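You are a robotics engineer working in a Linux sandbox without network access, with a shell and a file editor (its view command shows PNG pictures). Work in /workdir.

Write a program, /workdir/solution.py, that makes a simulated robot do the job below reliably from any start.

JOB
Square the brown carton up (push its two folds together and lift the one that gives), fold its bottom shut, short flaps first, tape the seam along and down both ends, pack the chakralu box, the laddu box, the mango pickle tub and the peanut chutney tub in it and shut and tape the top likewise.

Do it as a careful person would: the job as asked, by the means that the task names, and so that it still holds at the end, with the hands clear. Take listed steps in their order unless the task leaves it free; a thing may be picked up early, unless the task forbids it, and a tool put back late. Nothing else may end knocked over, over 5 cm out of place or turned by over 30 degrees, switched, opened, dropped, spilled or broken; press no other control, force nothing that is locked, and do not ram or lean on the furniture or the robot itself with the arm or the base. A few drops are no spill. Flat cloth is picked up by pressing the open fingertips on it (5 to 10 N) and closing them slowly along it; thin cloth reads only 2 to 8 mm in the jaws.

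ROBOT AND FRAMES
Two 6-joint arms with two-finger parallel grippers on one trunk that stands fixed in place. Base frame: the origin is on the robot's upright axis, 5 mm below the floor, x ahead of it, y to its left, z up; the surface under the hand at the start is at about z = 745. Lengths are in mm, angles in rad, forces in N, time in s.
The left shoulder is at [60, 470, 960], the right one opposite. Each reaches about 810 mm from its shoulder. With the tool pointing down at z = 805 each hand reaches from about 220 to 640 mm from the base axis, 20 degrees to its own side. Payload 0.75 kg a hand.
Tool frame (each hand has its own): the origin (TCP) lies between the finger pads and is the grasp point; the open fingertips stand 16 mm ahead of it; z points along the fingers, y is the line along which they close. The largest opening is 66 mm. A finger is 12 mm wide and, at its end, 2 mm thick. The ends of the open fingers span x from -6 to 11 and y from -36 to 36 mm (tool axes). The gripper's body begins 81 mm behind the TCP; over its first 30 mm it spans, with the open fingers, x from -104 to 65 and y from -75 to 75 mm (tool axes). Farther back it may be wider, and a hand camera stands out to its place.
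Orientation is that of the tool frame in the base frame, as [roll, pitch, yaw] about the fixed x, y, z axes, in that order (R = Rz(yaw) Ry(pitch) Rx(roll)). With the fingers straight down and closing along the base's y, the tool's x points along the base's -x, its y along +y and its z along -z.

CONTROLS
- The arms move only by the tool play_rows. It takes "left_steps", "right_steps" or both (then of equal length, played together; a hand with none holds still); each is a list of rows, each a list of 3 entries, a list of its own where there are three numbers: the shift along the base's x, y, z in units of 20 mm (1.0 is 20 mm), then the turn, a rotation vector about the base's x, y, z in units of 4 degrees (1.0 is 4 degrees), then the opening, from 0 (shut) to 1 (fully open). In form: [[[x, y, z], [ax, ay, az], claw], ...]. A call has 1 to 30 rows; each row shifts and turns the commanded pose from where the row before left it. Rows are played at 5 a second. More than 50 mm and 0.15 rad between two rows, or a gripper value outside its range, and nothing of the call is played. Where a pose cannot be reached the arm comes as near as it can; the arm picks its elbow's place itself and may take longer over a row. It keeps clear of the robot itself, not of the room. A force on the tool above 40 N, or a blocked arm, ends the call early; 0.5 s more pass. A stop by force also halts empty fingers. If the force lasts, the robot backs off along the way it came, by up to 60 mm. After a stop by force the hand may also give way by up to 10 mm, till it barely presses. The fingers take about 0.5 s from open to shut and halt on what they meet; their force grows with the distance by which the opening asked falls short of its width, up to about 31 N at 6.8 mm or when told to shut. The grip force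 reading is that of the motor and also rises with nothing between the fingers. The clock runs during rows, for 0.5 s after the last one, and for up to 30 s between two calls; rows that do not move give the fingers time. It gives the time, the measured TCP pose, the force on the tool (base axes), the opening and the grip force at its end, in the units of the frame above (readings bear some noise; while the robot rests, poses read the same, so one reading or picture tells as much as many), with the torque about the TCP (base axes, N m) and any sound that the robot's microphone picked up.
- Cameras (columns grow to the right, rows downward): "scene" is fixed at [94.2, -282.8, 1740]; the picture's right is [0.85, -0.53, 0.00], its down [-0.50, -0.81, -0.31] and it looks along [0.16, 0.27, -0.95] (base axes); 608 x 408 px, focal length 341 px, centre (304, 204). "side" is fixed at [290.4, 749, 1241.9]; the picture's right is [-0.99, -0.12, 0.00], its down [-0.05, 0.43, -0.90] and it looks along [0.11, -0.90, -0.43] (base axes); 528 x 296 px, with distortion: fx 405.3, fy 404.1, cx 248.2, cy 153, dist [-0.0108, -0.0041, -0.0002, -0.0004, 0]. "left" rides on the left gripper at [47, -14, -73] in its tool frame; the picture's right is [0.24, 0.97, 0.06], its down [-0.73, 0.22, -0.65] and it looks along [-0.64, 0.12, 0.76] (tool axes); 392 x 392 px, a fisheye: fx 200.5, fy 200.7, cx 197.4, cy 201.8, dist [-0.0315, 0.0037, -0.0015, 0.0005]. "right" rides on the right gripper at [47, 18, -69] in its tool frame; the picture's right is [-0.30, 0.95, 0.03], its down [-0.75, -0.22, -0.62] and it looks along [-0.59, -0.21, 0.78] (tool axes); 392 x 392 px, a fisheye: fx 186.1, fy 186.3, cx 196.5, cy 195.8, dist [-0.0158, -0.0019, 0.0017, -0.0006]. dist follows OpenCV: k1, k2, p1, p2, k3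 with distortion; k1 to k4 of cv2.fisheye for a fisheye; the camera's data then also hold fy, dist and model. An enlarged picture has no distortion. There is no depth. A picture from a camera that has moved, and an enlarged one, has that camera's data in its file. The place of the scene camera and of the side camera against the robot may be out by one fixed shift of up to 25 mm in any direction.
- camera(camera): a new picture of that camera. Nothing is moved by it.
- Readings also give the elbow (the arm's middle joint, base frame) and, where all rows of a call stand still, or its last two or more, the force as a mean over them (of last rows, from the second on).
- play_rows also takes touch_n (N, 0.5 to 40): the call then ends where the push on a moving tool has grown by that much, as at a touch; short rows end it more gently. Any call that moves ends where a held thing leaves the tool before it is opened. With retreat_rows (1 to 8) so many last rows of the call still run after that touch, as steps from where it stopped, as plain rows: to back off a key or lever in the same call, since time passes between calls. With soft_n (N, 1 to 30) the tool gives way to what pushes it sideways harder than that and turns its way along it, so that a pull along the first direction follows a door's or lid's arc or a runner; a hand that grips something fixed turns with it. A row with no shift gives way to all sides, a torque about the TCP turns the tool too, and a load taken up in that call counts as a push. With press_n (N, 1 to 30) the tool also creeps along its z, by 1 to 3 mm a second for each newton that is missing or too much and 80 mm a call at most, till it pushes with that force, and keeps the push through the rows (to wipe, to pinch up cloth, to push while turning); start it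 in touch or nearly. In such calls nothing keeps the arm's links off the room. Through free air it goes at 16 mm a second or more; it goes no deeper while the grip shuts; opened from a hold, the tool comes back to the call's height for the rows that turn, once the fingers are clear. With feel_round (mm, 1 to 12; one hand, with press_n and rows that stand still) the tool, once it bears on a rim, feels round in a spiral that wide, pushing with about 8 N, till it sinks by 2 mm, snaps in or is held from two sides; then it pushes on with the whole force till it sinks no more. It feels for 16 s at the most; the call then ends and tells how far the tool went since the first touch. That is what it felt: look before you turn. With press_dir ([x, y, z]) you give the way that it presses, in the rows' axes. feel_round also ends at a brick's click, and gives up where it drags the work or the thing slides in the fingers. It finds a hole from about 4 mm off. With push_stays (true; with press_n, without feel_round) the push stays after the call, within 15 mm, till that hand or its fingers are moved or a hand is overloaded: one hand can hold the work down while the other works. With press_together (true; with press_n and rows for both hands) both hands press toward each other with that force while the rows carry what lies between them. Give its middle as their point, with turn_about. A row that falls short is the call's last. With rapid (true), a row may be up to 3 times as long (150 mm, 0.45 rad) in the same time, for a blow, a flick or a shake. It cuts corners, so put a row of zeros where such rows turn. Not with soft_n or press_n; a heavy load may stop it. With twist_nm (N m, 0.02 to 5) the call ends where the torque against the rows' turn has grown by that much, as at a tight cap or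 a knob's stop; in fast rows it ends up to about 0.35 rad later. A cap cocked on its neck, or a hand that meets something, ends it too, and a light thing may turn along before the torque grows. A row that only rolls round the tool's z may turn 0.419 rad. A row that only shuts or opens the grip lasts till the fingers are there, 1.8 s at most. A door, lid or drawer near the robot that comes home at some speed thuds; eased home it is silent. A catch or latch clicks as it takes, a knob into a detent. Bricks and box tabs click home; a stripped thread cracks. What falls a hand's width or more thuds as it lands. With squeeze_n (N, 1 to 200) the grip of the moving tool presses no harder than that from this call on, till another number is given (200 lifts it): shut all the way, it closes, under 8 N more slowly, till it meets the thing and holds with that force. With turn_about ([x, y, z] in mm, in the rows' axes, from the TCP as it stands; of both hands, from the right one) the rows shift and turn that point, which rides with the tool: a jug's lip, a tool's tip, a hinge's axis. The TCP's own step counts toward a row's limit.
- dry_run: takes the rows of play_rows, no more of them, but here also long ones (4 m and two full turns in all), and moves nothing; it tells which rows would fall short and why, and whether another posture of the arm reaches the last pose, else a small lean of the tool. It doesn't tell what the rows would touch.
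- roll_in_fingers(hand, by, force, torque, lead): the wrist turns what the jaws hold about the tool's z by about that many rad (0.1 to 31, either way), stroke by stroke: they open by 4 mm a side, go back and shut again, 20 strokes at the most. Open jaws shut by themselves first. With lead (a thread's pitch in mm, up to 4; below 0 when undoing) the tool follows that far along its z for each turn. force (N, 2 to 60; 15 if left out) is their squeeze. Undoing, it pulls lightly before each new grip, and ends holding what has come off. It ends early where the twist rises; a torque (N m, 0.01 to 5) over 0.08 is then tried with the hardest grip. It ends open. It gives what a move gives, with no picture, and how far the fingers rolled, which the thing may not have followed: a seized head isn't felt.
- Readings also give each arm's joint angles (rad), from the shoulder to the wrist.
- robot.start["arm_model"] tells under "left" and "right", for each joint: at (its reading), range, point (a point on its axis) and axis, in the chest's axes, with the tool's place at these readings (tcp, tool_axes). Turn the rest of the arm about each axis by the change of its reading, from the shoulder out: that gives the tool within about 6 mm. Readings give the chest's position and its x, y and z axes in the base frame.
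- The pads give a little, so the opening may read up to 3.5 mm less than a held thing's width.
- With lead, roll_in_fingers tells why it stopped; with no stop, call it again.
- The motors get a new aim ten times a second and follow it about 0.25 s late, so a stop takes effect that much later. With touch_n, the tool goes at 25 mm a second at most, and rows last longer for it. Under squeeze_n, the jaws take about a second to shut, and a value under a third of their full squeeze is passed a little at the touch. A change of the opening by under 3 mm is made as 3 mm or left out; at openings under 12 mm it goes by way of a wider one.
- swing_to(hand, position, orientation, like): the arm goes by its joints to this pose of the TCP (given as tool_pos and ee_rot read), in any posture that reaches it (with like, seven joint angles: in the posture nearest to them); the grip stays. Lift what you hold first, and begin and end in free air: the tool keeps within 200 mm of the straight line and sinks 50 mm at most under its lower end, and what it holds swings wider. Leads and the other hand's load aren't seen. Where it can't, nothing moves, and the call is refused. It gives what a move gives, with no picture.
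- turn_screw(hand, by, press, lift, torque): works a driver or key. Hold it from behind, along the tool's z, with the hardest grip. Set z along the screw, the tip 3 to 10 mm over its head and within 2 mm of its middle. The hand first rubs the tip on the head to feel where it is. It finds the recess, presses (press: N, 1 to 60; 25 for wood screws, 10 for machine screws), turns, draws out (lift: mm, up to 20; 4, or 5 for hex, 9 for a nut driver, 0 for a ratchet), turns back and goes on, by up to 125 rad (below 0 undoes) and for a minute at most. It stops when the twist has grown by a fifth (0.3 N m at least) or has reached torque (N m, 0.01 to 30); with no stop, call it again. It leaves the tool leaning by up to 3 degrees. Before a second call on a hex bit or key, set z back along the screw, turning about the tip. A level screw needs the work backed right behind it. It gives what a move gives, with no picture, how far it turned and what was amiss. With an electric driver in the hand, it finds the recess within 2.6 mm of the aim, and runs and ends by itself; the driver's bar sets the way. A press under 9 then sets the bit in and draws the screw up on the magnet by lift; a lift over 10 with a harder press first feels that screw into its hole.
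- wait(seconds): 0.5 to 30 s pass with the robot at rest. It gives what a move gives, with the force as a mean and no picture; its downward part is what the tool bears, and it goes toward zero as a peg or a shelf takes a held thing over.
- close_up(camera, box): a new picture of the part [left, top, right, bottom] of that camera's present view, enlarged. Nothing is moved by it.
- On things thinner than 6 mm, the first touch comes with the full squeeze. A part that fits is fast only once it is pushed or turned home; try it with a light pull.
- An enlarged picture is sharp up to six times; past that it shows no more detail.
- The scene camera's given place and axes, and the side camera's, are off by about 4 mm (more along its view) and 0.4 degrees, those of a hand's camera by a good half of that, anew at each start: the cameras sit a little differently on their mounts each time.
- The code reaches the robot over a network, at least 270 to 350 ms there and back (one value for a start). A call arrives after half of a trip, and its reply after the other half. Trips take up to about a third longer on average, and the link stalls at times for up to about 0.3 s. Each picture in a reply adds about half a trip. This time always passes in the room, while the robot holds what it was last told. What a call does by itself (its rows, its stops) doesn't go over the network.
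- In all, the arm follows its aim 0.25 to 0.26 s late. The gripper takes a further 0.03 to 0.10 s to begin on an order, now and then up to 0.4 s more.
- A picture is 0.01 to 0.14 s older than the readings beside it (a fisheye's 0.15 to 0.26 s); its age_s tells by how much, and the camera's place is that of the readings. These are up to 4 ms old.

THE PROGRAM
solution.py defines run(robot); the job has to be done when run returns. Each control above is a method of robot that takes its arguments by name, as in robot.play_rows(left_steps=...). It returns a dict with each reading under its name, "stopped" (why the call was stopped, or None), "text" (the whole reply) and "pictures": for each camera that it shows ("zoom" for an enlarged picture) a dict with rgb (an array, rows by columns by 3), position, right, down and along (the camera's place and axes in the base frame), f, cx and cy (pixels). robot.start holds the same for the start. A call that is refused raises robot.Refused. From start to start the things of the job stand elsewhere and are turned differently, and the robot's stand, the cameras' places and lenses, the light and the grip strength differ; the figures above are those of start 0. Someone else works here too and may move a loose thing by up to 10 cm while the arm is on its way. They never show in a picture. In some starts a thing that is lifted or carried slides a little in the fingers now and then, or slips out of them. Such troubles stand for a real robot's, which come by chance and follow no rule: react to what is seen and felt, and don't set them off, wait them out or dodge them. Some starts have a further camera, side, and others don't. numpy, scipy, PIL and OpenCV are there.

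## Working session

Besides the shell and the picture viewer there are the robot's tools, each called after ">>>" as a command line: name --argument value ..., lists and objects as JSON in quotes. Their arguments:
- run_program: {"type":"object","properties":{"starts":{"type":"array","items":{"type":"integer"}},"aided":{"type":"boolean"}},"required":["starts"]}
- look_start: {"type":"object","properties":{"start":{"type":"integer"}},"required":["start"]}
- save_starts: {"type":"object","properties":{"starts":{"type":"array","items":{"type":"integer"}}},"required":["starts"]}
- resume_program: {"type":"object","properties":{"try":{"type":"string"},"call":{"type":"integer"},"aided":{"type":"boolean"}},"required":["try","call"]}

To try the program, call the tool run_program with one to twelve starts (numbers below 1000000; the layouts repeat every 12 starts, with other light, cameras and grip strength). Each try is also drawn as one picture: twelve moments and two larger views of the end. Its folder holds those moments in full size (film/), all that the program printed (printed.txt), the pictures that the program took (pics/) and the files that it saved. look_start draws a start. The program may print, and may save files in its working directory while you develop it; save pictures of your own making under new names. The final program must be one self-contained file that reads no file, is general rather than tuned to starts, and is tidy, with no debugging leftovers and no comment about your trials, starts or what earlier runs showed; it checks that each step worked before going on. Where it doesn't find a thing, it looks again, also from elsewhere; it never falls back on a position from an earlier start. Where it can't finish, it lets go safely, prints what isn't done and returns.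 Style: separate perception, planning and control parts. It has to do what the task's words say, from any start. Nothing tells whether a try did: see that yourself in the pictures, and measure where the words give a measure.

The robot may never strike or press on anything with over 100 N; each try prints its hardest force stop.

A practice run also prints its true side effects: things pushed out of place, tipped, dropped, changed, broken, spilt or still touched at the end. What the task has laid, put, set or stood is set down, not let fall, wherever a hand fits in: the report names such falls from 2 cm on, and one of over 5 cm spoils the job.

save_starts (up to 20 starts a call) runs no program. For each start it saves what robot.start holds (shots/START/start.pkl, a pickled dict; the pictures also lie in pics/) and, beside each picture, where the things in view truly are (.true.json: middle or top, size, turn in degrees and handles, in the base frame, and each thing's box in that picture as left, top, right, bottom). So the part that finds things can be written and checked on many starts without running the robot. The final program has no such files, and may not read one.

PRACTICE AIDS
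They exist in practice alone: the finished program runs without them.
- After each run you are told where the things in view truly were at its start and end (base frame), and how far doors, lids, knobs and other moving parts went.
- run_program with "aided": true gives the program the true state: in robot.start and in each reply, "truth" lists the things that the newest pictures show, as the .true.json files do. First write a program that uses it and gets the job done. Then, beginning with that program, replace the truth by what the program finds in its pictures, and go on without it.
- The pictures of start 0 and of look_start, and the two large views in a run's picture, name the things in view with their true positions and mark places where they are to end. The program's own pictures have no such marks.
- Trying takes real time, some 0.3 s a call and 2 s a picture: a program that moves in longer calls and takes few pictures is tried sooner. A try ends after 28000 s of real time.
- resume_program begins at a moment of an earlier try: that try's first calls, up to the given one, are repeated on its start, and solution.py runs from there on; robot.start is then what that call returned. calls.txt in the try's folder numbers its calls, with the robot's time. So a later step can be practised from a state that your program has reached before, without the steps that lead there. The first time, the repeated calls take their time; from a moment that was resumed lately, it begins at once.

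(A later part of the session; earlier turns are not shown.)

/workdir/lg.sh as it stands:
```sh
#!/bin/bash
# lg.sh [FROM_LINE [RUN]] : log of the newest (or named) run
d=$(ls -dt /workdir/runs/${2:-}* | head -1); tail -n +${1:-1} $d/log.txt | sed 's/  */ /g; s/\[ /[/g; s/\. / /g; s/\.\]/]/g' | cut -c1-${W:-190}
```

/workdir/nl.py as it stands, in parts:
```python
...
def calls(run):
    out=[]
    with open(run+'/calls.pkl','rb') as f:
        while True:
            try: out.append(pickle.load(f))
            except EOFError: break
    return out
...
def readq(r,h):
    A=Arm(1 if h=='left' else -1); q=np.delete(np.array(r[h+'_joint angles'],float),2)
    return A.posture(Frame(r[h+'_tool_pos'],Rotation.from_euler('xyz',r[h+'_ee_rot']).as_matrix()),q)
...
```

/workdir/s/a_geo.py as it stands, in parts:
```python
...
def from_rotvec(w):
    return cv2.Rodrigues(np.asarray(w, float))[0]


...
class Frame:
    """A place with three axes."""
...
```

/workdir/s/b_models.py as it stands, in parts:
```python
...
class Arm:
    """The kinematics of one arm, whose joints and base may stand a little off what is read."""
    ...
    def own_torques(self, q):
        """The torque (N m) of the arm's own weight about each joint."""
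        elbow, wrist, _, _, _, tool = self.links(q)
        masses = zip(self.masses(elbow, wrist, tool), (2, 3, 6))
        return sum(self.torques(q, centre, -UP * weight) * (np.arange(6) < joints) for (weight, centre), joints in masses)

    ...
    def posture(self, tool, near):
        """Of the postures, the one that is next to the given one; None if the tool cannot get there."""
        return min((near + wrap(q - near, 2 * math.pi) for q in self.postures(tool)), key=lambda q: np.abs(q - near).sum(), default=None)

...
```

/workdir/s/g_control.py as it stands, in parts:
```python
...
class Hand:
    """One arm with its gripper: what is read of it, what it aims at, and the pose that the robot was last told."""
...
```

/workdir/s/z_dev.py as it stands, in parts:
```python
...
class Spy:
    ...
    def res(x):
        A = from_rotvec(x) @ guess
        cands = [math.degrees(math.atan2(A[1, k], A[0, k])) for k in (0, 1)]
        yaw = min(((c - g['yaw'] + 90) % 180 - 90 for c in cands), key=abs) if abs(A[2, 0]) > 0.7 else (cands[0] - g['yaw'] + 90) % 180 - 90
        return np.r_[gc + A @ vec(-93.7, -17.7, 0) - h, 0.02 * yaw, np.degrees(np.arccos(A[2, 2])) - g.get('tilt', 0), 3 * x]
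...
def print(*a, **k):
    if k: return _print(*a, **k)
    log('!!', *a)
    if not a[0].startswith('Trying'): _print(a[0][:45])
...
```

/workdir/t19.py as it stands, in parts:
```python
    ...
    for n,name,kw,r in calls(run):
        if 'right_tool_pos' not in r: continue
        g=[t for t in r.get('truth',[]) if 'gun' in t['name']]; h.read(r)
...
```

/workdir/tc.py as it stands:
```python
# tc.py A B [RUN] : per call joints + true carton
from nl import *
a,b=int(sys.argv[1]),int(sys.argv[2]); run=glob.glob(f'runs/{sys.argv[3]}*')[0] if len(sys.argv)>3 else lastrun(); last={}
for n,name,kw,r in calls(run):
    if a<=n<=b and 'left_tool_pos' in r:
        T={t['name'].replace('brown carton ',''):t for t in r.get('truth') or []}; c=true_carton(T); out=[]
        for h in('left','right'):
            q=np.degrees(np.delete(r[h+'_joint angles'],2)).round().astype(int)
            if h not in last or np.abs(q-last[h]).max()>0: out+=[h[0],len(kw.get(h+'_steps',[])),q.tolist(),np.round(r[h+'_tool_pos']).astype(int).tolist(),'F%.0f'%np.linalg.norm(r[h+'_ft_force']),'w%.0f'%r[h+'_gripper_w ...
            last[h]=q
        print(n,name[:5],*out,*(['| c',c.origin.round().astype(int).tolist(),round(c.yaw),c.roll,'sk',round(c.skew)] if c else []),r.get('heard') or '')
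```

```bash
cd /workdir && cat s/d_eyes.py; cat nl.py
```

```text
class Eyes:
    """Takes pictures, and keeps the room's things where these show them."""
    TILES = [vec(x, y, TABLE) for x in (330, 640) for y in (-400, 0, 400)]

    def __init__(self, robot, room):
        self.robot, self.room, self.offsets = robot, room, np.zeros(6)
        views = {camera: View(picture) for camera, picture in robot.start['pictures'].items() if camera != 'side'}
        table = np.array([(x, y, TABLE) for x in range(320, 640, 15) for y in range(-500, 450, 15)])
        self.scene, self.greys = views['scene'], {camera: view.grey(table) for camera, view in views.items()}

    def arms(self, laden=True):
        return np.vstack([hand.arm.balls(hand.joints, hand.width, hand.held.balls() + (0, 0, 0, 14) if laden and hand.held else ())[0]
                          for hand in self.room.hands])

    def overhead(self, points, margin):
        """An enlarged view of the scene camera that takes in the points and so many mm round them."""
        scene = nudged(self.scene, self.offsets)
        pixels, margins = scene.project(points), margin * scene.focal / scene.local(points)[:, 2:]
        low = np.clip((pixels - margins).min(0), 0, scene.size - 40)
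        box = np.r_[low, np.clip((pixels + margins).max(0), low + 40, scene.size)].round().astype(int).tolist()
        view = View(self.robot.close_up(camera='scene', box=box)['pictures']['zoom'], self.greys['scene'])
        return nudged(view, self.offsets).but(balls=self.arms())

    def around(self, things, margin=20):
        return self.overhead(np.vstack([thing.rim() for thing in things]), margin)

    def from_hand(self, hand):
        view, camera = View(self.robot.camera(camera=hand.name)['pictures'][hand.name], self.greys[hand.name]), hand.calibration.camera(hand.joints)
        return view.but(origin=camera.origin, axes=camera.axes, balls=self.arms())

    def screened(self, view, name):
        return view.but(screens=list(self.room.solids(name, 'table').values()))

    def locate(self, name, tries, reach, span, sure=0.55):
        """Seeks a thing so far from, and so much turned against, the guess of each (view, guess).
        Tells whether it was found, with so large a share of its outline."""
        best, surest = None, sure
        for view, guess in tries:
            view = self.screened(view, name)
            guess = search(view, guess.turnings(span), reach)
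            values, ((found, sought),) = fit(lambda values: (guess.varied(values), [view]), guess.spread)
            if found / (sought + 10) > surest:
                best, surest = guess.varied(values), found / (sought + 10)
        if best:
            self.room.things[name] = best
        return best is not None

    def find(self, name, *guesses):
        """Looks for a thing where it is guessed to be, then farther round."""
        for reach, span in ((40, 12), (150, 180)):
            view = self.around(guesses, reach + 15)
            if self.locate(name, [(view, guess) for guess in guesses], reach, span):
                return True
        return False

    def scan(self, name, guesses, tiles):
        """Looks for a thing in each (middle, view) of the tiles."""
        tries = [(view, guess.moved((middle - guess.origin) * (1, 1, 0))) for middle, view in tiles for guess in guesses]
        return self.locate(name, tries, 260, 180)

    def tiles(self):
        return [(middle, self.overhead(middle[None], 300)) for middle in self.TILES]

    def moved_things(self):
        """The names of the things that no longer seem to be where they were."""
        things = {name: thing for name, thing in self.room.things.items() if not isinstance(thing, Leaflet)}
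        view, names = self.around(things.values()), []
        for name, thing in things.items():
            edges = self.screened(view, name).edges(thing, thing.shape().marks(thing.grain), 2)
            if len(edges.marks) < 0.6 * (edges.sought - 12):
                names.append(name)
        return names

    def flap_angles(self, *flaps):
        """For each of these flaps of the carton, the angle at which its free edges show best."""
        carton, angles = self.room.things['carton'], range(-12, 101, 2)
        view = self.around([carton], 40)
        light = np.log(cv2.GaussianBlur(view.rgb.sum(-1), (0, 0), 0.7) + 0.15)
        rough = np.clip(cv2.morphologyEx(light, cv2.MORPH_GRADIENT, np.ones((3, 3))) / 0.3, 0, 1)

        def shows(flap, angle):
            marks = [(flap, 0, u, 1, 0) for u in np.linspace(-1, 1, 31)] + [(flap, 1, u, r, 0) for u in (-1, 1) for r in np.linspace(-0.4, 0.9, 6)]
            shape = carton.folded(flap, angle).shape()
            points = shape.at(np.array(marks))
            seen = view.sees(points) & (shape.hit(view.origin, points - view.origin) > 0.991)
            return view.sample(rough, view.project(points)[None])[0, seen].sum() / (seen.sum() + 6)

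        return [max(angles, key=lambda angle: shows(flap, angle)) for flap in flaps]

    def taped(self, view, places):
        """Whether the view shows tape at all these places of the carton's middle line: it is less blue than the card beside it."""
        points = self.room.things['carton'].point(np.array(places) + np.multiply.outer((-10, 10, -45, 45), Y)[:, None])
        colours = view.sample(cv2.blur(view.rgb, (5, 5)), view.project(points)) + 1e-3
        blueness = colours[..., 2] / colours[..., 0]
        seen = view.sees(points.reshape(-1, 3)).reshape(4, -1)
        if seen[:2].any(0).mean() < 0.6 or not seen[2:].any():
            raise Failed('the tape could not be seen')
        return bool((blueness[:2][seen[:2]] < 0.75 * np.median(blueness[2:][seen[2:]])).all())

    def held_gun(self, hand):
        """The gun as it now sits in the fingers, told in the tool's frame."""
        tool, gun = hand.tool, hand.held
        view = self.around([tool.outer(gun)], 40).but(balls=self.arms(laden=False))
        for pivot in (0, 12, -12, 24, -24, 36, -36, 48, -48):
            def seated(values):
                return nudged(BASE, values + (0, 0, 0, 0, pivot, 0)).outer(gun)

            values, ((found, sought),) = fit(lambda values: (tool.outer(seated(values)), [view]), (1.5, 1, 1.5, 0.2, 8, 0.5), (24, 12, 6, 3))
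            if found > 0.33 * sought:
                return seated(values)
        raise Failed('the tape gun was not seen in the fingers')
# offline helpers on the new code base
import sys; sys.tracebacklimit=4
import sys, json, pickle, glob, os, time
for _f in sorted(glob.glob('/workdir/s/[a-h]_*.py')): exec(compile(open(_f).read(), _f, 'exec'))
from PIL import Image
np.set_printoptions(precision=1,suppress=True,linewidth=200)
def log(*a): pass
def pic(f):
    d=json.load(open(f[:-4]+'.json')); d['rgb']=np.array(Image.open(f).convert('RGB')); return d
def calls(run):
    out=[]
    with open(run+'/calls.pkl','rb') as f:
        while True:
            try: out.append(pickle.load(f))
            except EOFError: break
    return out
def truths(i):
    T={}
    for f in glob.glob(f'/workdir/shots/{i}/pics/*.true.json'):
        for t in json.load(open(f))['things']: T[t['name'].replace('brown carton ','')]=t
    for c in calls(f'/workdir/runs/073_start{i}'):
        for t in c[3].get('truth') or []: T[t['name'].replace('brown carton ','')]=t
    return T
PANELS=[f'{s} bottom flap' for s in('front','right','back','left')]+['brown carton','right wall','back wall','left wall']+[f'{s} top flap' for s in('front','right','back','left')]
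def flat_truth(T):
    c=Carton((400,0,750),rot(UP,-90)@rot(X,90),2); k=[i for i,n in enumerate(PANELS) if n in T]; b=np.array([T[PANELS[i]]['centre'] for i in k])
    x=least_squares(lambda x:(c.moved(x[:3],x[3]).shape().centres[k]-b).ravel(),np.zeros(4)).x
    return c.moved(x[:3],x[3])
def draw(view,*things,gain=90):
    im=np.clip(view.rgb*gain,0,255).astype(np.uint8).copy()
    for t in things:
        s=t.shape(); m=s.marks(t.grain/2); p=s.at(m); p=p[s.hit(view.origin,p-view.origin)>0.999]
        for u,ok in zip(view.project(p),view.sees(p)):
            if (u>=0).all() and (u<view.size).all(): im[int(u[1]),int(u[0])]=(0,255,255) if ok else (255,0,255)
    return im
def sheet(ims,cols=3,scale=1,f='v/m.png'):
    ims=[np.dstack([np.uint8(i*255)]*3) if i.ndim==2 else i for i in ims]
    w=max(i.shape[1] for i in ims); h=max(i.shape[0] for i in ims); M=np.zeros((h*-(-len(ims)//cols),w*cols,3),np.uint8)
    for k,i in enumerate(ims): M[k//cols*h:k//cols*h+i.shape[0],k%cols*w:k%cols*w+i.shape[1]]=i
    Image.fromarray(cv2.resize(M,None,fx=scale,fy=scale,interpolation=cv2.INTER_AREA)).save('/workdir/'+f)
def lastrun(k=1): return sorted(glob.glob('/workdir/runs/*'),key=os.path.getmtime)[-k]
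GRID=np.array([(x,y,740.) for x in range(320,640,15) for y in range(-500,450,15)])
def readq(r,h):
    A=Arm(1 if h=='left' else -1); q=np.delete(np.array(r[h+'_joint angles'],float),2)
    return A.posture(Frame(r[h+'_tool_pos'],Rotation.from_euler('xyz',r[h+'_ee_rot']).as_matrix()),q)
def pictures(run):
    "(call number, camera, picture, last readings, last truth) of each picture that the program took"
    fs=[f for f in sorted(glob.glob(run+'/pics/*.png'),key=lambda f:int(os.path.basename(f).split('_')[0])) if '/000_' not in f]; out=[]; C=calls(run)
    if not os.path.exists(run+'/pics/000_scene.png'): fs=fs[len(C[0][3]['pictures']):]
    for n,name,kw,r in C:
        if 'left_tool_pos' in r: last=r
        if name in('camera','close_up'):
            p=dict(next(iter(r['pictures'].values())),file=fs[len(out)]); out.append((n,kw['camera'],p,last,{t['name'].replace('brown carton ',''):t for t in r.get('truth') or []}))
    return out
_G={}
def view_of(p,cam='scene'):
    f=os.path.dirname(p['file'])+f'/000_{cam}.png'
    if not os.path.exists(f): f=f'/workdir/runs/073_start11/pics/000_{cam}.png'
    if f not in _G: _G[f]=View(pic(f)).grey(GRID)
    return View(dict(p,rgb=np.array(Image.open(p['file']).convert('RGB'))),_G[f])
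def true_carton(T,up=UP):
    S=('front','right','back','left'); sk=[T[k]['now'] for k in('left wall','right wall') if k in T]+[180-T[k]['now'] for k in('back wall',) if k in T]
    k=[i for i,n in enumerate(PANELS) if n in T]
    if not sk or len(k)<4: return None
    c=Carton((0,0,0),np.eye(3),sk[0]); c.flaps=np.array([[T.get(f'{s} {e} flap',{}).get('now',0) for s in S] for e in('bottom','top')],float)
    P=c.shape().centres[k]; Q=np.array([T[PANELS[i]]['centre'] for i in k],float)
    F=Rotation.align_vectors(Q-Q.mean(0),P-P.mean(0))[0].as_matrix(); c=c.but(origin=Q.mean(0)-F@P.mean(0),axes=F)
    return c if F[:,2]@up>-0.3 else c.flipped()
```

```bash
cd /workdir && cat > fr2.py <<'E'
from nl import *
np.set_printoptions(precision=2)
def data(run,h,upto=120):
    A=Arm(1 if h=='left' else -1); C=calls(run); out=[]; told=None; slack=np.zeros(6)
    for n,name,kw,r in C:
        if n>upto: break
        if h+'_tool_pos' not in r: continue
        q=readq(r,h)
        if name=='swing_to' and kw['hand']==h:
            told=Frame(kw['position'],Rotation.from_euler('xyz',kw['orientation']).as_matrix()); qt=A.posture(told,q); slack=np.zeros(6); continue
        rows=kw.get(h+'_steps')
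        if told is None: continue
        if rows:
            for s,t,g in rows:
                told=Frame(told.origin+np.array(s)*20,from_rotvec(np.radians(np.array(t)*4))@told.axes); q2=A.posture(told,qt)
                if q2 is None: continue
                slack=np.clip(slack+np.degrees(q2-qt)/1.5,-1,1); qt=q2
            if r['stopped']: told=None; continue
            if q is None or abs(q[4])<0.3: continue
            out.append((np.degrees(q-qt),slack.copy(),A.own_torques(q)))
    return [np.array(x) for x in zip(*out)]
if __name__=='__main__':
  for s in range(36,48):
    for h in('left','right'):
        e,sl,own=data(f'runs/091_start{s}',h)
        fr=np.degrees(Hand.FRICTION+Hand.FRICTION_PER_NM*np.abs(own)); e2=e-np.degrees(Hand.SAG_PER_NM)*own
        k=[];res=[];b=[]
        for j in range(6):
            m=np.abs(sl[:,j])>0.99
            M=np.c_[-fr[m,j]*sl[m,j],np.ones(m.sum())]; x=np.linalg.lstsq(M,e2[m,j],rcond=None)[0]; k.append(x[0]); b.append(x[1]); res.append((M@x-e2[m,j]).std())
        print(s,h[0],len(e),np.array(k),np.array(b),np.array(res))
E
python3 fr2.py 2>&1 | tail -26
```

```text
36 l 24 [1.04 0.98 0.95 1.19 0.89 1.48] [ 0.03  0.12 -0.13  0.09  0.02 -0.05] [0.12 0.15 0.24 0.26 0.22 0.29]
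36 r 19 [1.13 0.91 0.99 1.71 0.63 0.87] [ 0.01  0.11 -0.13  0.05  0.09  0.08] [0.1  0.14 0.25 0.2  0.19 0.26]
37 l 20 [1.13 1.04 0.76 2.23 0.86 1.46] [ 0.01  0.17 -0.27  0.03  0.08 -0.08] [0.24 0.27 0.51 0.32 0.23 0.36]
37 r 20 [1.67 1.09 1.33 1.27 0.94 0.87] [ 0.08  0.04  0.05 -0.   -0.09  0.03] [0.26 0.21 0.26 0.28 0.21 0.32]
38 l 20 [0.92 0.97 0.97 1.45 0.81 0.74] [ 0.01  0.13 -0.13  0.03  0.06  0.02] [0.08 0.16 0.24 0.19 0.19 0.2 ]
38 r 20 [1.11 0.93 1.29 1.32 0.83 0.81] [ 0.02  0.04  0.03  0.09 -0.05 -0.05] [0.15 0.19 0.28 0.26 0.24 0.27]
39 l 23 [1.17 0.97 1.25 1.51 0.85 0.68] [ 0.08  0.06 -0.04 -0.01 -0.06  0.07] [0.25 0.19 0.31 0.2  0.24 0.36]
39 r 20 [1.23 1.   1.03 0.84 1.06 0.67] [ 0.07  0.05  0.02 -0.01 -0.02  0.05] [0.15 0.14 0.18 0.23 0.19 0.23]
40 l 19 [0.8  1.08 1.06 1.2  1.11 0.77] [-0.03  0.06 -0.03  0.04 -0.03 -0.11] [0.15 0.16 0.17 0.29 0.17 0.3 ]
40 r 20 [1.19 1.14 1.42 1.14 1.06 0.65] [-0.02  0.11  0.1   0.02 -0.11 -0.1 ] [0.22 0.23 0.29 0.29 0.17 0.31]
41 l 23 [0.86 1.04 1.23 1.21 0.47 1.83] [-0.01  0.11 -0.18 -0.03  0.1   0.02] [0.13 0.19 0.35 0.2  0.18 0.27]
41 r 20 [1.17 1.02 0.89 1.49 0.75 1.8 ] [ 0.02  0.11  0.07  0.05 -0.14 -0.06] [0.19 0.21 0.3  0.26 0.23 0.41]
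42 l 21 [1.16 0.94 0.99 2.01 1.13 1.62] [ 0.06  0.19 -0.23  0.06  0.07  0.02] [0.16 0.16 0.33 0.29 0.25 0.31]
42 r 19 [1.34 1.07 1.38 1.45 0.97 0.97] [ 0.09  0.06  0.05 -0.06 -0.01  0.11] [0.3  0.22 0.3  0.18 0.3  0.32]
43 l 22 [1.   0.94 0.87 1.18 0.64 1.31] [ 0.03  0.05 -0.05 -0.13 -0.05  0.08] [0.2  0.2  0.34 0.19 0.21 0.26]
43 r 22 [1.25 1.03 1.22 1.15 0.41 1.7 ] [ 0.1   0.1  -0.03  0.06  0.06  0.22] [0.17 0.16 0.23 0.27 0.18 0.25]
44 l 22 [1.26 1.16 1.52 0.62 1.09 1.02] [-0.04 -0.03  0.13 -0.04 -0.08 -0.06] [0.17 0.22 0.29 0.28 0.22 0.37]
44 r 21 [ 1.7   0.95  1.35  1.43  0.7  -0.05] [ 0.07  0.05  0.08 -0.09  0.01  0.11] [0.29 0.14 0.27 0.16 0.19 0.29]
45 l 21 [0.9  1.06 0.99 1.37 0.9  0.99] [-0.01  0.19 -0.22 -0.09  0.07 -0.01] [0.12 0.18 0.25 0.23 0.21 0.2 ]
45 r 20 [1.08 0.89 1.   1.45 0.86 1.37] [-0.06  0.03 -0.03 -0.09  0.01  0.02] [0.21 0.13 0.2  0.27 0.16 0.31]
46 l 22 [1.37 0.96 1.26 1.06 1.02 1.51] [ 0.04  0.02  0.04 -0.03 -0.03 -0.06] [0.13 0.17 0.23 0.21 0.16 0.26]
46 r 21 [0.78 0.94 1.12 1.35 0.92 1.49] [-0.04  0.13 -0.12 -0.07  0.07 -0.02] [0.18 0.2  0.3  0.22 0.27 0.25]
47 l 19 [0.99 0.94 1.48 1.54 1.05 1.  ] [-0.04  0.02 -0.04 -0.07 -0.01  0.04] [0.17 0.22 0.28 0.18 0.2  0.25]
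47 r 21 [1.11 1.02 0.71 1.29 0.94 1.09] [-0.03  0.09 -0.02 -0.05 -0.01 -0.02] [0.14 0.18 0.26 0.27 0.17 0.36]
```

```bash
cd /workdir && python3 tc.py 193 205 091_start42 | cut -c1-220; ls runs/091_start42 runs/091_start42/film | head -40; python3 tc.py 170 180 091_start37 | cut -c1-220;  python3 tc.py 177 186 091_start41 | cut -c1-220; python3 tc.py 177 186 091_start45 | cut -c1-220
```

```text
193 play_ l 0 [22, 49, 78, 35, 59, -24] [491, 191, 759] F13 w0 r 1 [41, 25, 128, 90, 11, -19] [343, -175, 764] F22 w0 | c [427, 6, 750] -114 90 sk 2 
194 play_ l 14 [21, 49, 78, 36, 59, -25] [491, 197, 760] F25 w0 r 14 [40, 24, 127, 91, 12, -20] [348, -170, 774] F20 w0 | c [430, 12, 756] -113 90 sk 2 
195 play_ l 12 [21, 49, 78, 35, 59, -25] [494, 199, 759] F20 w0 r 12 [41, 14, 123, 41, 19, 33] [355, -155, 849] F21 w0 | c [435, 20, 792] -113 90 sk 2 
196 play_ l 17 [21, 48, 79, 36, 59, -26] [491, 199, 759] F24 w0 r 17 [40, 24, 127, 92, 12, -22] [352, -170, 777] F17 w0 | c [432, 14, 757] -112 90 sk 2 
197 play_ l 16 [20, 41, 78, 32, 67, -21] [496, 206, 832] F7 w0 r 16 [39, 12, 130, 55, 15, 15] [339, -184, 830] F7 w0 | c [437, 24, 784] -113 90 sk 2 
198 play_ r 0 [39, 12, 130, 55, 15, 16] [339, -184, 830] F7 w0 | c [437, 24, 784] -113 90 sk 2 
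199 swing | c [437, 25, 784] -113 90 sk 2 
200 play_ | c [437, 25, 784] -113 90 sk 2 
201 swing | c [437, 25, 784] -113 90 sk 2 
202 play_ l 15 [-6, -6, 110, 16, 74, -10] [393, 454, 1002] F10 w0 | c [458, 82, 751] -108 90 sk 2 thud
203 play_ l 14 [-30, -50, 140, 0, 80, 0] [184, 542, 1002] F8 w0 | c [458, 82, 751] -108 90 sk 2 
204 play_ r 22 [-30, -50, 140, 0, 80, 0] [185, -541, 1001] F8 w0 
runs/091_start42:
calls.pkl
calls.txt
film
film.png
log.txt
pics
printed.txt
solution.py
state_0.pkl
state_114.pkl
state_126.pkl
state_363.pkl

runs/091_start42/film:
00_0s.png
01_24s.png
02_51s.png
03_91s.png
04_118s.png
05_158s.png
06_203s.png
07_255s.png
08_323s.png
09_452s.png
10_559s.png
11_687s.png
170 play_ l 0 [25, 40, 98, 45, 44, -18] [433, 186, 751] F16 w0 r 1 [36, 27, 127, 81, 19, -27] [338, -187, 754] F17 w0 | c [398, -4, 743] -104 90 sk 2 
171 play_ l 13 [25, 40, 99, 45, 45, -19] [432, 189, 752] F26 w0 r 13 [36, 26, 127, 80, 19, -27] [341, -184, 764] F27 w0 | c [399, -1, 748] -103 89 sk 2 
172 play_ l 12 [24, 40, 99, 45, 44, -19] [437, 194, 751] F32 w0 r 12 [38, 14, 124, 45, 24, 13] [346, -169, 839] F17 w0 | c [403, 10, 785] -104 90 sk 2 
173 play_ r 17 [36, 25, 127, 82, 19, -29] [344, -182, 767] F16 w0 | c [402, 1, 749] -103 89 sk 2 
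174 play_ l 16 [23, 31, 99, 39, 52, -12] [436, 204, 818] F9 w0 r 16 [35, 14, 130, 56, 23, -2] [333, -199, 820] F7 w0 | c [397, -2, 742] -103 90 sk 2 
175 play_ | c [397, -2, 742] -103 90 sk 2 
176 swing | c [397, -2, 742] -103 90 sk 2 
177 play_ | c [397, -2, 742] -103 90 sk 2 
178 swing | c [397, -2, 742] -103 90 sk 2 
179 play_ l 26 [-31, -50, 140, 0, 80, -1] [184, 543, 1001] F9 w0 | c [397, -2, 742] -103 90 sk 2 
180 play_ r 21 [-30, -50, 140, 0, 80, 1] [185, -541, 1002] F8 w0 
177 play_ l 1 [25, 35, 109, 58, 30, -14] [441, 202, 756] F17 w0 r 1 [22, 48, 81, 39, 51, -14] [502, -184, 757] F12 w0 | c [479, 9, 744] -80 90 sk 2 
178 play_ l 14 [24, 35, 108, 59, 30, -14] [445, 200, 762] F26 w0 r 14 [22, 47, 81, 39, 52, -14] [503, -184, 767] F22 w0 | c [482, 7, 752] -80 89 sk 2 
179 play_ l 12 [24, 36, 108, 60, 30, -16] [446, 202, 758] F28 w0 r 12 [23, 38, 79, 35, 59, -5] [504, -171, 847] F15 w0 | c [483, 15, 791] -80 90 sk 2 
180 play_ l 17 [24, 35, 108, 60, 30, -15] [446, 201, 760] F12 w0 r 17 [22, 47, 82, 39, 52, -14] [500, -185, 762] F17 w0 | c [481, 7, 749] -81 89 sk 2 
181 play_ l 16 [23, 24, 111, 48, 36, -4] [436, 217, 827] F8 w0 r 16 [21, 39, 83, 36, 57, -10] [502, -197, 822] F7 w0 | c [478, 7, 744] -81 90 sk 2 
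182 play_ l 1 [23, 24, 111, 48, 36, -3] [436, 218, 827] F7 w0 | c [478, 7, 744] -81 90 sk 2 
183 swing l 0 [23, 24, 111, 48, 37, -3] [439, 216, 830] F7 w0 | c [478, 7, 744] -81 90 sk 2 
184 play_ | c [478, 7, 744] -81 90 sk 2 
185 swing r 0 [21, 39, 82, 36, 58, -10] [502, -197, 823] F6 w0 | c [478, 7, 744] -81 90 sk 2 
186 play_ l 24 [-30, -50, 140, 0, 80, 1] [184, 541, 1003] F8 w0 | c [478, 7, 744] -81 90 sk 2 
177 play_ l 15 [40, 34, 119, 91, 28, -37] [330, 117, 752] F10 w0 r 15 [40, 12, 112, 33, 45, 16] [332, -140, 897] F11 w0 | c [340, -11, 813] -87 90 sk 84 
178 play_ r 13 [41, 13, 109, 31, 45, 19] [335, -130, 898] F21 w0 | c [343, -6, 814] -87 90 sk 88 
179 play_ l 0 [39, 34, 119, 92, 28, -37] [337, 123, 751] F6 w0 r 3 [41, 13, 110, 34, 43, 17] [337, -123, 898] F4 w0 | c [347, -4, 813] -88 90 sk 91 
180 play_ l 4 [39, 28, 120, 82, 28, -27] [335, 124, 784] F12 w0 | c [347, -4, 813] -88 90 sk 91 
181 swing l 0 [39, 28, 120, 82, 28, -25] [333, 123, 784] F8 w0 | c [347, -4, 813] -88 90 sk 90 
182 play_ l 0 [40, 28, 120, 82, 28, -25] [331, 122, 784] F8 w0 | c [347, -5, 813] -87 90 sk 90 
183 swing l 0 [40, 28, 120, 81, 28, -25] [331, 122, 784] F9 w0 | c [347, -5, 813] -87 90 sk 89 
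184 play_ l 25 [-30, -50, 140, 0, 81, 1] [183, 541, 1002] F8 w0 r 0 [41, 13, 111, 34, 42, 17] [338, -125, 897] F3 w40 | c [327, 47, 818] -80 90 sk 58 
185 play_ r 23 [-30, -50, 140, 0, 80, 0] [185, -542, 1001] F7 w40 
```

```bash
cd /workdir && cat > x/q1.py <<'E'
from nl import *
for n,name,kw,r in calls('runs/091_start43'):
    if 176<=n<=183:
        T={t['name'].replace('brown carton ',''):t for t in r.get('truth') or []}
        print(n,name,np.round(r.get('right_tool_pos',0)),np.round(r.get('left_tool_pos',0)),[(k[:5],np.round(T[k]['centre'])[1:].tolist(),T[k].get('now')) for k in('brown carton','right wall','back wall','left wall') if k in T])
E
PYTHONPATH=. python3 x/q1.py | cut -c1-260
```

```text
Traceback (most recent call last):
  File "/workdir/s/a_geo.py", line 12, in <module>
    import cv2
ModuleNotFoundError: No module named 'cv2'
```

```bash
cd /workdir && cp x/q1.py q1.py && python3 q1.py | cut -c1-260
```

```text
176 play_rows [ 352. -115.  910.] [323. 144. 751.] [('brown', [22.0, 741.0], None), ('right', [-97.0, 816.0], 83.8), ('back ', [5.0, 894.0], 96.2), ('left ', [125.0, 819.0], 83.9)]
177 play_rows [ 353. -102.  908.] [325. 144. 751.] [('brown', [-47.0, 765.0], None), ('right', [-117.0, 836.0], 120.6), ('back ', [35.0, 894.0], 59.4), ('left ', [105.0, 824.0], 120.6)]
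178 play_rows [ 354. -102.  886.] [325. 144. 751.] [('brown', [-49.0, 756.0], None), ('right', [-117.0, 815.0], 127.7), ('back ', [36.0, 883.0], 52.3), ('left ', [104.0, 825.0], 127.7)]
179 play_rows [349. -96. 887.] [318. 186. 851.] [('brown', [-21.0, 740.0], None), ('right', [-100.0, 811.0], 115.5), ('back ', [43.0, 879.0], 64.5), ('left ', [122.0, 809.0], 115.5)]
180 play_rows [349. -96. 887.] [ 184.  541. 1002.] [('brown', [-21.0, 740.0], None), ('right', [-100.0, 811.0], 115.5), ('back ', [43.0, 879.0], 64.5), ('left ', [122.0, 809.0], 115.5)]
181 play_rows [341.   6. 857.] [ 184.  541. 1002.] [('brown', [39.0, 740.0], None), ('right', [-19.0, 796.0], 135.0), ('back ', [145.0, 850.0], 45.0), ('left ', [202.0, 794.0], 135.0)]
182 wait [342.   6. 857.] [ 184.  541. 1002.] [('brown', [40.0, 740.0], None), ('right', [-18.0, 796.0], 135.0), ('back ', [145.0, 850.0], 45.0), ('left ', [203.0, 794.0], 135.0)]
183 play_rows [344. -44. 900.] [ 184.  541. 1002.] [('brown', [50.0, 740.0], None), ('right', [-41.0, 815.0], 104.8), ('back ', [89.0, 889.0], 75.2), ('left ', [181.0, 814.0], 104.8)]
```

```bash
cd /workdir && ls old; grep -A24 "^def squaring" runs/088_start36/solution.py | tail -14; ls runs/091_start43/state*; W=170 ./lg.sh 0 088_start41 | sed -n '/== square/,/== fold/p' | grep -E "squeeze|lift l.*r \[|Trying|raise|bend|hold|leave r.*c" | head; sed -n '/^class Carton/,/^class Good/p' s/b_models.py
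```

```text
s_085
s_088
s_091
s_091b
src1
src2
        return tip(drift * late + 111.5 + WIDTH * cos(t), WIDTH * sin(t) + 2 - down, force)

    u, z = (-111.5, 2.5) if end < 0 else (111.5 + WIDTH * cos(skew), WIDTH * sin(skew) + 2.7 + rise)
    out = -128 if end < 0 else 274
    phases = {'ready': [tip(out, 70)], 'lower': [tip(out, 8)], 'hover': [tip(out, z + 14), tip(u + 14 * end, z)], 'level': [tip(u + 6 * end, z)],
              'squeeze': [tip(u, z, force * end * X) for force in (2, 4, 6)] + [fold(skew + 2)] * 4,
              'lift': [fold(max(t, skew)) for t in range(10, 36, 5)], 'raise': [fold(max(t, skew)) for t in range(40, 86, 5)]}
    if end < 0:
        return {**phases, 'give way': [tip(drift - 135, 30, lean=37), tip(drift - 160, 100, lean=37)]}
    return {**phases, 'hold': [fold(85, 18)], 'bend': [fold(t, np.interp(t, [95, 115, 138], [18, 6, 4])) for t in range(90, 139, 4)],
            'leave': [fold(t, -6) for t in range(135, 99, -5)] + [fold(100, -30)]}


def moving_carton(carton, goal, roll, lift):
runs/091_start43/state_0.pkl
runs/091_start43/state_118.pkl
runs/091_start43/state_130.pkl
runs/091_start43/state_186.pkl
runs/091_start43/state_235.pkl
runs/091_start43/state_258.pkl
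runs/091_start43/state_285.pkl
runs/091_start43/state_451.pkl
runs/091_start43/state_486.pkl
runs/091_start43/state_526.pkl
runs/091_start43/state_563.pkl
runs/091_start43/state_602.pkl
runs/091_start43/state_696.pkl
runs/091_start43/state_731.pkl
runs/091_start43/state_755.pkl
runs/091_start43/state_781.pkl
runs/091_start43/state_869.pkl
#179 squeeze l [2.8 2.9 5.4] F26 w0 r [2.4 2.6 4.1] F22 w0 | c [482 5 752] -81 90 tip -1 sk 7 [0, -1, 0, 0]
#180 lift l [2.9 1.7 2.3] F17 w0 r [-3.4 1.9 10.4] F9 w0 | c [479 14 790] -81 90 tip -0 sk 40 [0, -1, 0, 0]
#181 raise l [-2.3 1.2 -1 ] F13 w0 r [5.6 1.4 0.7] F15 w0 | c [479 12 816] -81 90 tip 0 sk 83 [0, -1, 0, 0]
#182 hold r [-1.4 1.6 19 ] F22 w0 | c [478 16 817] -81 90 tip -0 sk 86 [0, -1, 0, 0]
#185 bend r [1.6 3.9 11.6] F21 w0 | c [470 77 795] -81 90 tip 0 sk 135 [0, -1, 0, 0]
#188 leave r [3 -0.9 -1.4] F7 w0 | c [476 8 829] -81 90 tip 11 sk 106 [0, -1, 0, 0]
class Carton(Thing):
    """Four walls with a flap at each end of each. Its x runs along the long walls, its z towards flaps[0].
    The skew is the angle between the walls; a flap's angle is 0 in line with its wall and 90 when shut."""
    colour, grain, step, period, spread = 'brown', 6.0, 4, 180, (8, 8, 3, 1.5)
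    FLAT = 2.0

    def __init__(self, origin, axes, skew):
        super().__init__(origin, axes)
        self.skew, self.flaps = skew, np.zeros((2, 4))

    def shape(self):
        a, b = LENGTH * X, WIDTH * vec(cos(self.skew), sin(self.skew), 0)
        walls, flaps = [], ([], [])
        for k, (middle, edge) in enumerate(((-b, a), (a, b), (b, -a), (-a, -b))):
            size, hinge = (WIDTH, SHORT_HINGE) if k % 2 else (LENGTH, LONG_HINGE)
            along = edge / size
            out = vec(along[1], -along[0], 0)
            middle = (middle + out * CARD) / 2
            walls.append((middle, np.array([along, UP, out]).T, (size / 2, hinge, CARD / 2)))
            for end, up in enumerate((UP, -UP)):
                s, c = sin(self.flaps[end, k]), cos(self.flaps[end, k])
                axes = np.array([along, up * c - out * s, up * s + out * c]).T
                flaps[end].append((middle + hinge * up + axes[:, 1] * FLAP / 2, axes, (size / 2 - SLOT, FLAP / 2, CARD / 2)))
        return Boxes(flaps[0] + walls + flaps[1]).placed(self)

    @property
    def roll(self):
        """The turn about its length: 0 with flaps[0] on top, 90 with them towards the robot."""
        return round(math.degrees(math.atan2(self.axes[2, 1], self.axes[2, 2])))

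    def varied(self, values):
        return super().varied(values).but(skew=self.skew + values[3] * (self.skew > self.FLAT)).rested(self.solid().lowest())

    def encloses(self, thing):
        return isinstance(thing, Good) and not self.roll and (np.abs(self.local(thing.origin)[:2]) < (END, SIDE)).all()

    def flipped(self):
        """The same carton, told from its other end."""
        return self.but(axes=self.axes @ rot(X, 180), skew=180 - self.skew, flaps=self.flaps[::-1][:, [FAR, RIGHT, NEAR, LEFT]])

    def folded(self, which, angles):
        flaps = self.flaps.copy()
        flaps[0, which] = angles
        return self.but(flaps=flaps)


class Good(Thing):
```

```bash
cd /workdir && cat s/e_room.py
```

```text
# ====================================================================== planning

class Way:
    """A stroke as one hand is to make it: named phases of poses that are told in a frame, and the joints' path through them."""

    def __init__(self, hand, frame, phases, loose=()):
        self.hand, self.frame, self.phases, self.loose = hand, frame, phases, loose
        self.path, self.swept, self.gap, self.ease, self.blockers = None, None, 12.0, 0.0, set()

    def poses(self, *phases):
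        return [self.frame.outer(pose) for phase in phases or self.phases for pose in self.phases.get(phase, ())]

    def hemmed(self, gaps):
        """Takes note of the least gap to each thing. A loose thing that is in the way can be set aside."""
        self.blockers |= {name for name in self.loose if gaps.get(name, 99) < 3}
        self.gap = min([self.gap] + [gap for name, gap in gaps.items() if name not in self.blockers])

    @property
    def lifts(self):
        return self.poses('lift')[-1].origin[2] > self.poses('reach')[0].origin[2] + 10

    @property
    def possible(self):
        return self.gap > 0 and self.ease > 0

    @property
    def merit(self):
        return min(self.gap, 60 * self.ease) + 0.3 * (self.gap + 30 * self.ease) - 7 * len(self.blockers) - 50 * (not self.possible)


class Room:
    """What the arms have to keep clear of, and ways round it."""
    MARGIN = 14.0
    STAND = Boxes(block((0, 0, 740), (188, 700, 95)) + block((60, 470, 900), (60, 60, 100)) + block((60, -470, 900), (60, 60, 100)))
    SWEEP = vec(600, 600, 450, 200, 220, 120)

    def __init__(self, hands):
        self.hands, self.things, self.loose = hands, {}, {'tape gun', *GOODS}
        self.table = TABLE + 65  # keeps the arms above the things till these and the table have been found
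        self.random = np.random.default_rng(0)

    def solids(self, *without):
        solids = {'stand': self.STAND, 'table': Boxes(block((500, 0, self.table - 300), (900, 1400, 300)))}
        solids.update((name, thing.solid()) for name, thing in self.things.items())
        return {name: solid for name, solid in solids.items() if name not in without}

    @contextlib.contextmanager
    def leaving(self, name):
        """Meanwhile, ways are planned round this thing instead of through its place."""
        self.loose.remove(name)
        try:
            yield
        finally:
            self.loose.add(name)

    @staticmethod
    def gaps(balls, solids):
        """Each solid's distance from a set of balls, or from each of many sets."""
        return {name: (solid.distance(balls[..., :3]) - balls[..., 3]).min(-1) for name, solid in solids.items()}

    def gauge(self, hand):
        """A function that tells for postures of the arm how far it is from the other arm, from each thing and from its own axis."""
        solids, other = self.solids(), self.hands[hand is self.hands[0]].balls()[0]

        def gaps(postures):
            balls = hand.balls(postures)
            squares = (balls[..., :3] ** 2).sum(-1, keepdims=True) + (other[:, :3] ** 2).sum(-1) - 2 * balls[..., :3] @ other[:, :3].T
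            _, wrist, _, waist, _, tool = hand.arm.links(postures)
            columns = [(np.sqrt(np.abs(squares)) - other[:, 3] - balls[..., 3:]).min((1, 2)) - 8, *self.gaps(balls, solids).values(),
                       ((wrist - hand.arm.shoulder) * waist[..., 0]).sum(1) - 60]
            if hand.held:
                columns.append(self.MARGIN + 40 * hand.arm.reserve(postures, hand.held))
            if isinstance(hand.held, Gun):  # it would pivot in the fingers if its axle did not stay level
                columns.append(self.MARGIN + 11 - 100 * np.abs(tool[:, 2] @ hand.held.axes[:, 2]))
            return np.column_stack(columns)

        return gaps

    @staticmethod
    def paths(hand, poses):
        """Each run of the joints that takes the tool straight from pose to pose, with the jaws' openings along it."""
        stops = poses[:1] + [stop for a, b in zip(poses, poses[1:]) for stop in a.towards(b, a.strides(b, 20, 6))]
        for first in hand.arm.postures(stops[0]):
            path = [first]
            for stop in stops:
                q = hand.solve(stop, path[-1])
                if q is None or np.abs(q - path[-1]).max() > 0.45 or abs(q[4]) < 0.12:
                    break
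                path.append(q)
            else:
                yield np.array(path[1:]), np.array([stop.grip for stop in stops])

    def choose(self, hand, frame, stroke, *choices, touching=('carton',), takes=None, sweeps=np.zeros((0, 4))):
        """The best way to make a stroke. Each of the choices lists values for one of its arguments, the preferred ones first.
        The stroke may touch some things, take one of them along, or move one through the balls that it sweeps."""
        best, best_score = None, -np.inf
        solids, others = self.solids(), self.solids('table', *touching)
        for picks in sorted(itertools.product(*map(enumerate, choices)), key=lambda picks: sum(k for k, _ in picks)):
            cost = 0.4 * sum(k for k, _ in picks)
            if best_score > 15 - cost:
                break
            phases = stroke(*(value for _, value in picks))
            for path, grips in self.paths(hand, Way(hand, frame, phases).poses()):
                way, balls = Way(hand, frame, phases, self.loose), hand.arm.balls(path, hand.width if hand.held else grips[0] * OPENING)
                held = way.poses('reach')[0].inner(takes) if takes else hand.held
                cargo = hand.arm.carried(path[grips == 0], held.balls()) if held else [sweeps]
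                way.path, way.swept = path, np.vstack([*balls, *cargo])
                reserve = hand.arm.reserve(path[grips == 0], held) if takes and way.lifts else hand.arm.reserve(path, hand.held)
                way.ease = min(0.35, hand.arm.margin(path), np.abs(path[:, 4]).min(), path[:, 2].min() - 0.6, 0.1 + reserve.min() / 3)
                way.hemmed(self.gaps(way.swept, others))
                way.hemmed(self.gaps(balls[0], solids))
                way.hemmed({} if 'table' in touching else self.gaps(np.vstack(balls), {'table': solids['table']}))
                score = way.merit - cost - 0.3 * np.abs(path[0] - hand.aim).sum()
                if score > best_score:
                    best, best_score = way, score
        if best is None or not best.possible:
            raise NoRoom(f'the {hand.name} hand has no room or reach for {stroke.__name__.replace("_", " ")}')
        return best

    def route(self, hand, goal):
        """The corners of a free way through the joints' space, from the present aim to the goal."""
        gaps, ends = self.gauge(hand), np.array([hand.aim, goal])
        tight = gaps(ends)[:, None] - 1.0

        def free(a, b):
            postures = np.linspace(a, b, 2 + int(np.linalg.norm((b - a) * self.SWEEP) / 15))
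            away = np.linalg.norm((postures - ends[:, None]) * self.SWEEP, axis=2, keepdims=True)
            needed = np.minimum((tight + 0.1 * away).min(0), self.MARGIN)
            return all((gaps(postures[k::4]) >= needed[k::4]).all() for k in range(min(4, len(postures))))

        def grow(tree, target):
            branch = min(tree, key=lambda branch: np.linalg.norm((branch[-1] - target) * self.SWEEP))
            share = next((share for share in (1.0, 0.4, 0.15) if free(branch[-1], branch[-1] + (target - branch[-1]) * share)), 0)
            if share:
                tree.append(branch + [branch[-1] + (target - branch[-1]) * share])
            return share == 1.0

        def shortened(path):
            corners = path[:1]
            while len(path) > 1:
                path = path[next((k for k in range(len(path) - 1, 1, -1) if free(path[0], path[k])), 1):]
                corners.append(path[0])
            return corners

        if free(*ends):
            return [goal]
        widening = np.minimum(1 + np.arange(150) / 25, 2.5)[:, None, None]
        low = np.maximum(ends.min(0) - widening * vec(0.5, 0.8, 0.6, 0.5, 0.6, 0.4), np.r_[-2.0, -0.9, 0.5, Arm.LOW[3:] + 0.12])
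        high = np.minimum(ends.max(0) + widening * vec(0.3, 0.1, 0.6, 0.5, 0.6, 0.4), np.r_[2.0, 1.1, 2.6, Arm.HIGH[3:] - 0.12])
        trees, batches = [[[end]] for end in ends], self.random.uniform(low, high, (150, 40, 6))
        for target in (posture for batch in batches for posture in batch[gaps(batch).min(1) > self.MARGIN]):
            if all([grow(tree, target) for tree in trees]):
                path = shortened(trees[0][-1] + trees[1][-1][-2::-1])
                for _ in range(2):
                    path = shortened([a + (b - a) * k / 4 for a, b in zip(path, path[1:]) for k in range(4)] + path[-1:])[::-1]
                return path[1:]
        raise Failed(f'there is no free way for the {hand.name} arm')

    def escape(self, hand):
        """Postures along the best straight way out, for a hand that has stopped near or on something."""
        gaps, tool, ways = self.gauge(hand), hand.goal, []
        for direction in (-tool.axes[:, 2], UP, UP - tool.axes[:, 2], X, -X, Y, -Y):
            stops = (hand.solve(tool.moved(unit(direction) * distance), hand.aim) for distance in range(10, 200, 10))
            path = [hand.aim, *itertools.takewhile(lambda q: q is not None, stops)]
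            short = np.maximum(self.MARGIN - gaps(np.array(path)).min(1), 0)
            ways.append((short[:short.argmin()].sum() + 20 * short.min(), path[:short.argmin() + 1]))
        return min(ways, key=lambda way: way[0])[1]

    def viewpoints(self, hand, target, count, azimuths=range(0, 360, 45), slopes=(50, 75), distances=(240, 310)):
        """Postures, as unlike as may be, from which the hand's camera looks at the target."""
        found = []
        for azimuth, slope, distance, roll in itertools.product(azimuths, slopes, distances, range(0, 360, 40)):
            sight = rot(UP, azimuth) @ vec(cos(slope), 0, -sin(slope))
            camera = Frame(target - sight * distance, tool_axes(sight, UP) @ rot(UP, roll))
            found += [q for q in hand.arm.postures(camera.outer(hand.calibration.mount.inner(BASE)))
                      if hand.arm.margin(q) > 0.25 and abs(q[4]) > 0.35 and abs(q[3]) < 1.9 and q[2] > 0.8]
        found = np.reshape(found, (-1, 6))
        found = found[self.gauge(hand)(found).min(1) > 25]
        picked = sorted(found, key=lambda q: np.abs(q - hand.aim).sum())[:1]
        while 0 < len(picked) < min(count, len(found)):
            picked.append(found[np.linalg.norm((found[:, None] - picked) * vec(2, 2, 2, 1, 1, 0.6), axis=2).min(1).argmax()])
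        tour = picked[:1]
        while len(picked) > 1:
            tour.append(picked.pop(1 + np.abs(np.array(picked[1:]) - tour[-1]).sum(1).argmin()))
        return tour
```

```bash
cd /workdir && sed -n '1,/^class Carton/p' s/b_models.py; sed -n '/^class Good/,/^class Arm/p' s/b_models.py
```

```text
# ======================================================================== models

LENGTH, WIDTH, CARD, FLAP, SLOT = 220.0, 150.0, 3.6, 76.0, 3.0
LONG_HINGE, SHORT_HINGE = 50.5, 46.5
END, SIDE = LENGTH / 2 + CARD, WIDTH / 2 + CARD
NEAR, RIGHT, FAR, LEFT = range(4)
OPENING, TABLE = 66.0, 745.0


class Pose(Frame):
    """A place of a tool with the opening of its jaws, from 0 to 1. Its push is a point of the tool and a force that acts there."""
    TIP = vec(2.5, 0, 16)

    def __init__(self, origin, axes, grip):
        super().__init__(origin, axes)
        self.grip, self.push = grip, None


class Thing(Frame):
    """Something on the table. Its shape is the part that has its colour; its grain is the size of that part's details.
    A search has to try turns of it in steps, over its period."""
    colour, grain, step, period, spread = None, 5.0, 5, 360, (6, 6, 4)
    RESTS = [np.eye(3)]

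    def shape(self):
        raise NotImplementedError

    def solid(self):
        return self.shape()

    def rested(self, table):
        return self.moved(UP * (table - self.solid().lowest()))

    def restings(self, table):
        """The ways in which it may come to rest where it is, the likeliest first."""
        rests = sorted(self.RESTS, key=lambda rest: -rest[2] @ self.axes[2])
        return [self.but(axes=rot(UP, self.yaw) @ rest).rested(table) for rest in rests]

    @property
    def lies_flat(self):
        return self.axes[2, 2] > 0.9

    def rim(self):
        """Points along its edges."""
        solid = self.solid()
        return solid.at(solid.marks(20))

    def turnings(self, span):
        count = round(min(span, self.period / 2) / self.step)
        return [self.moved(0, k * self.step) for k in range(-count, count + 1)]

    def varied(self, values):
        """The thing as a fit may change it, by as many values as its spread has."""
        return self.moved((*values[:2], 0), values[2])


class Carton(Thing):
class Good(Thing):
    """A box, whose x runs along its length, or a tub, which is known by its coloured lid."""
    MASS, WEIGHT, SQUEEZE = vec(0, 0, 0), 1.2, 10
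    step, spread = 9, (5, 5, 5, 0.02)

    def __init__(self, colour, size):
        super().__init__(np.zeros(3), np.eye(3))
        self.colour, self.size, self.is_tub = colour, vec(*size), size[0] == size[1]
        self.grain, self.period = (3.0, 0) if self.is_tub else (4.0, 180)

    def fills(self, opening):
        """Whether shut jaws that read this opening hold it."""
        return -10 < opening - self.size[1] < 7

    def shape(self):
        if self.is_tub:
            return Boxes(cylinder(UP * (self.size[2] / 2 - 5), self.size[0] / 2, 5)).placed(self)
        return self.solid()

    def solid(self):
        half = self.size / 2
        return Boxes(cylinder(np.zeros(3), half[0], half[2], 4) if self.is_tub else block(np.zeros(3), half)).placed(self)

    def balls(self):
        return np.array([(*self.point(X * end * (self.size[0] - self.size[1]) / 2), 34) for end in (-1, 1)])

    def varied(self, values):
        x, y, turn, growth = values
        return self.moved((x, y, growth * self.size[2] / 2), 0 if self.is_tub else turn).but(size=self.size * (1 + growth))


GOODS = {'chakralu box': Good('red', (86, 55.5, 38.5)), 'laddu box': Good('blue', (81, 53, 36.5)),
         'mango pickle tub': Good('green', (54.5, 54.5, 39)), 'peanut chutney tub': Good('yellow', (54.5, 54.5, 39))}


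class Gun(Thing):
    """The tape gun. Its x points to its nose, its z up as it lies. After a slip it may rest on its back, its roller or its face."""
    colour = 'warm'
    RESTS = [np.eye(3), rot(Y, -21.5) @ rot(X, -90), rot(Y, -7) @ rot(X, 90), rot(X, 180)]
    ROLLER, ROLL, MASS = vec(141.5, -50.5, 2), vec(36, 10, 1), vec(20, 0, -3)
    ROLLER_RADIUS, WEIGHT, SQUEEZE = 12.0, 2.5, 200
    HANDLE, TAPE = block((-88, -17, 0), (64, 9.8, 14)), block((109, -14, 1), (55, 0.5, 24), -62.4)

    @staticmethod
    def fills(opening):
        return opening > 11

    def shape(self):
        tape = self.TAPE if abs(self.axes[2, 2]) < 0.5 else []  # seen edge-on while the gun lies
        return Boxes(self.HANDLE + tape + cylinder(self.ROLL, 53.6, 25, 12)).placed(self)

    def solid(self):
        return Boxes(self.HANDLE + cylinder(self.ROLL, 54, 29, 4) + block((118, -36, 0), (42, 18, 29), -32)).placed(self)

    def balls(self):
        handle = [(x, -17, 0, 19) for x in (-140, -115, -90, -65, -40)]
        roll = [(*(self.ROLL + rot(UP, a) @ X * 28), 33) for a in range(0, 360, 60)]
        nose = [(x, y, z, r) for x, y, r in ((141.5, -50.5, 13), (122, -38, 16), (100, -26, 20)) for z in (-16, 0, 16)]
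        balls = np.array(handle + roll + nose)
        return np.column_stack([self.point(balls[:, :3]), balls[:, 3]])

    def rested(self, table):
        rims = (self.ROLLER, self.ROLLER_RADIUS, 29), (self.ROLL, 54, 26), ((-143, -17, 0), 10, 14)
        feet = [(x + r * cos(a), y + r * sin(a), side * z) for (x, y, _), r, z in rims for a in range(0, 360, 20) for side in (-1, 1)]
        return self.moved(UP * (table - self.point(feet)[:, 2].min()))


class Leaflet(Thing):
    """The leaflet that leans behind the work. Its origin is the middle of its lower edge."""
    colour, grain, step, period = 'white', 7.0, 3, 54

    def shape(self):
        axes = rot(X, 57)
        return Boxes([(axes @ vec(0, 148.5, 1), axes, (210, 148.5, 1))]).placed(self)


class Arm:
```

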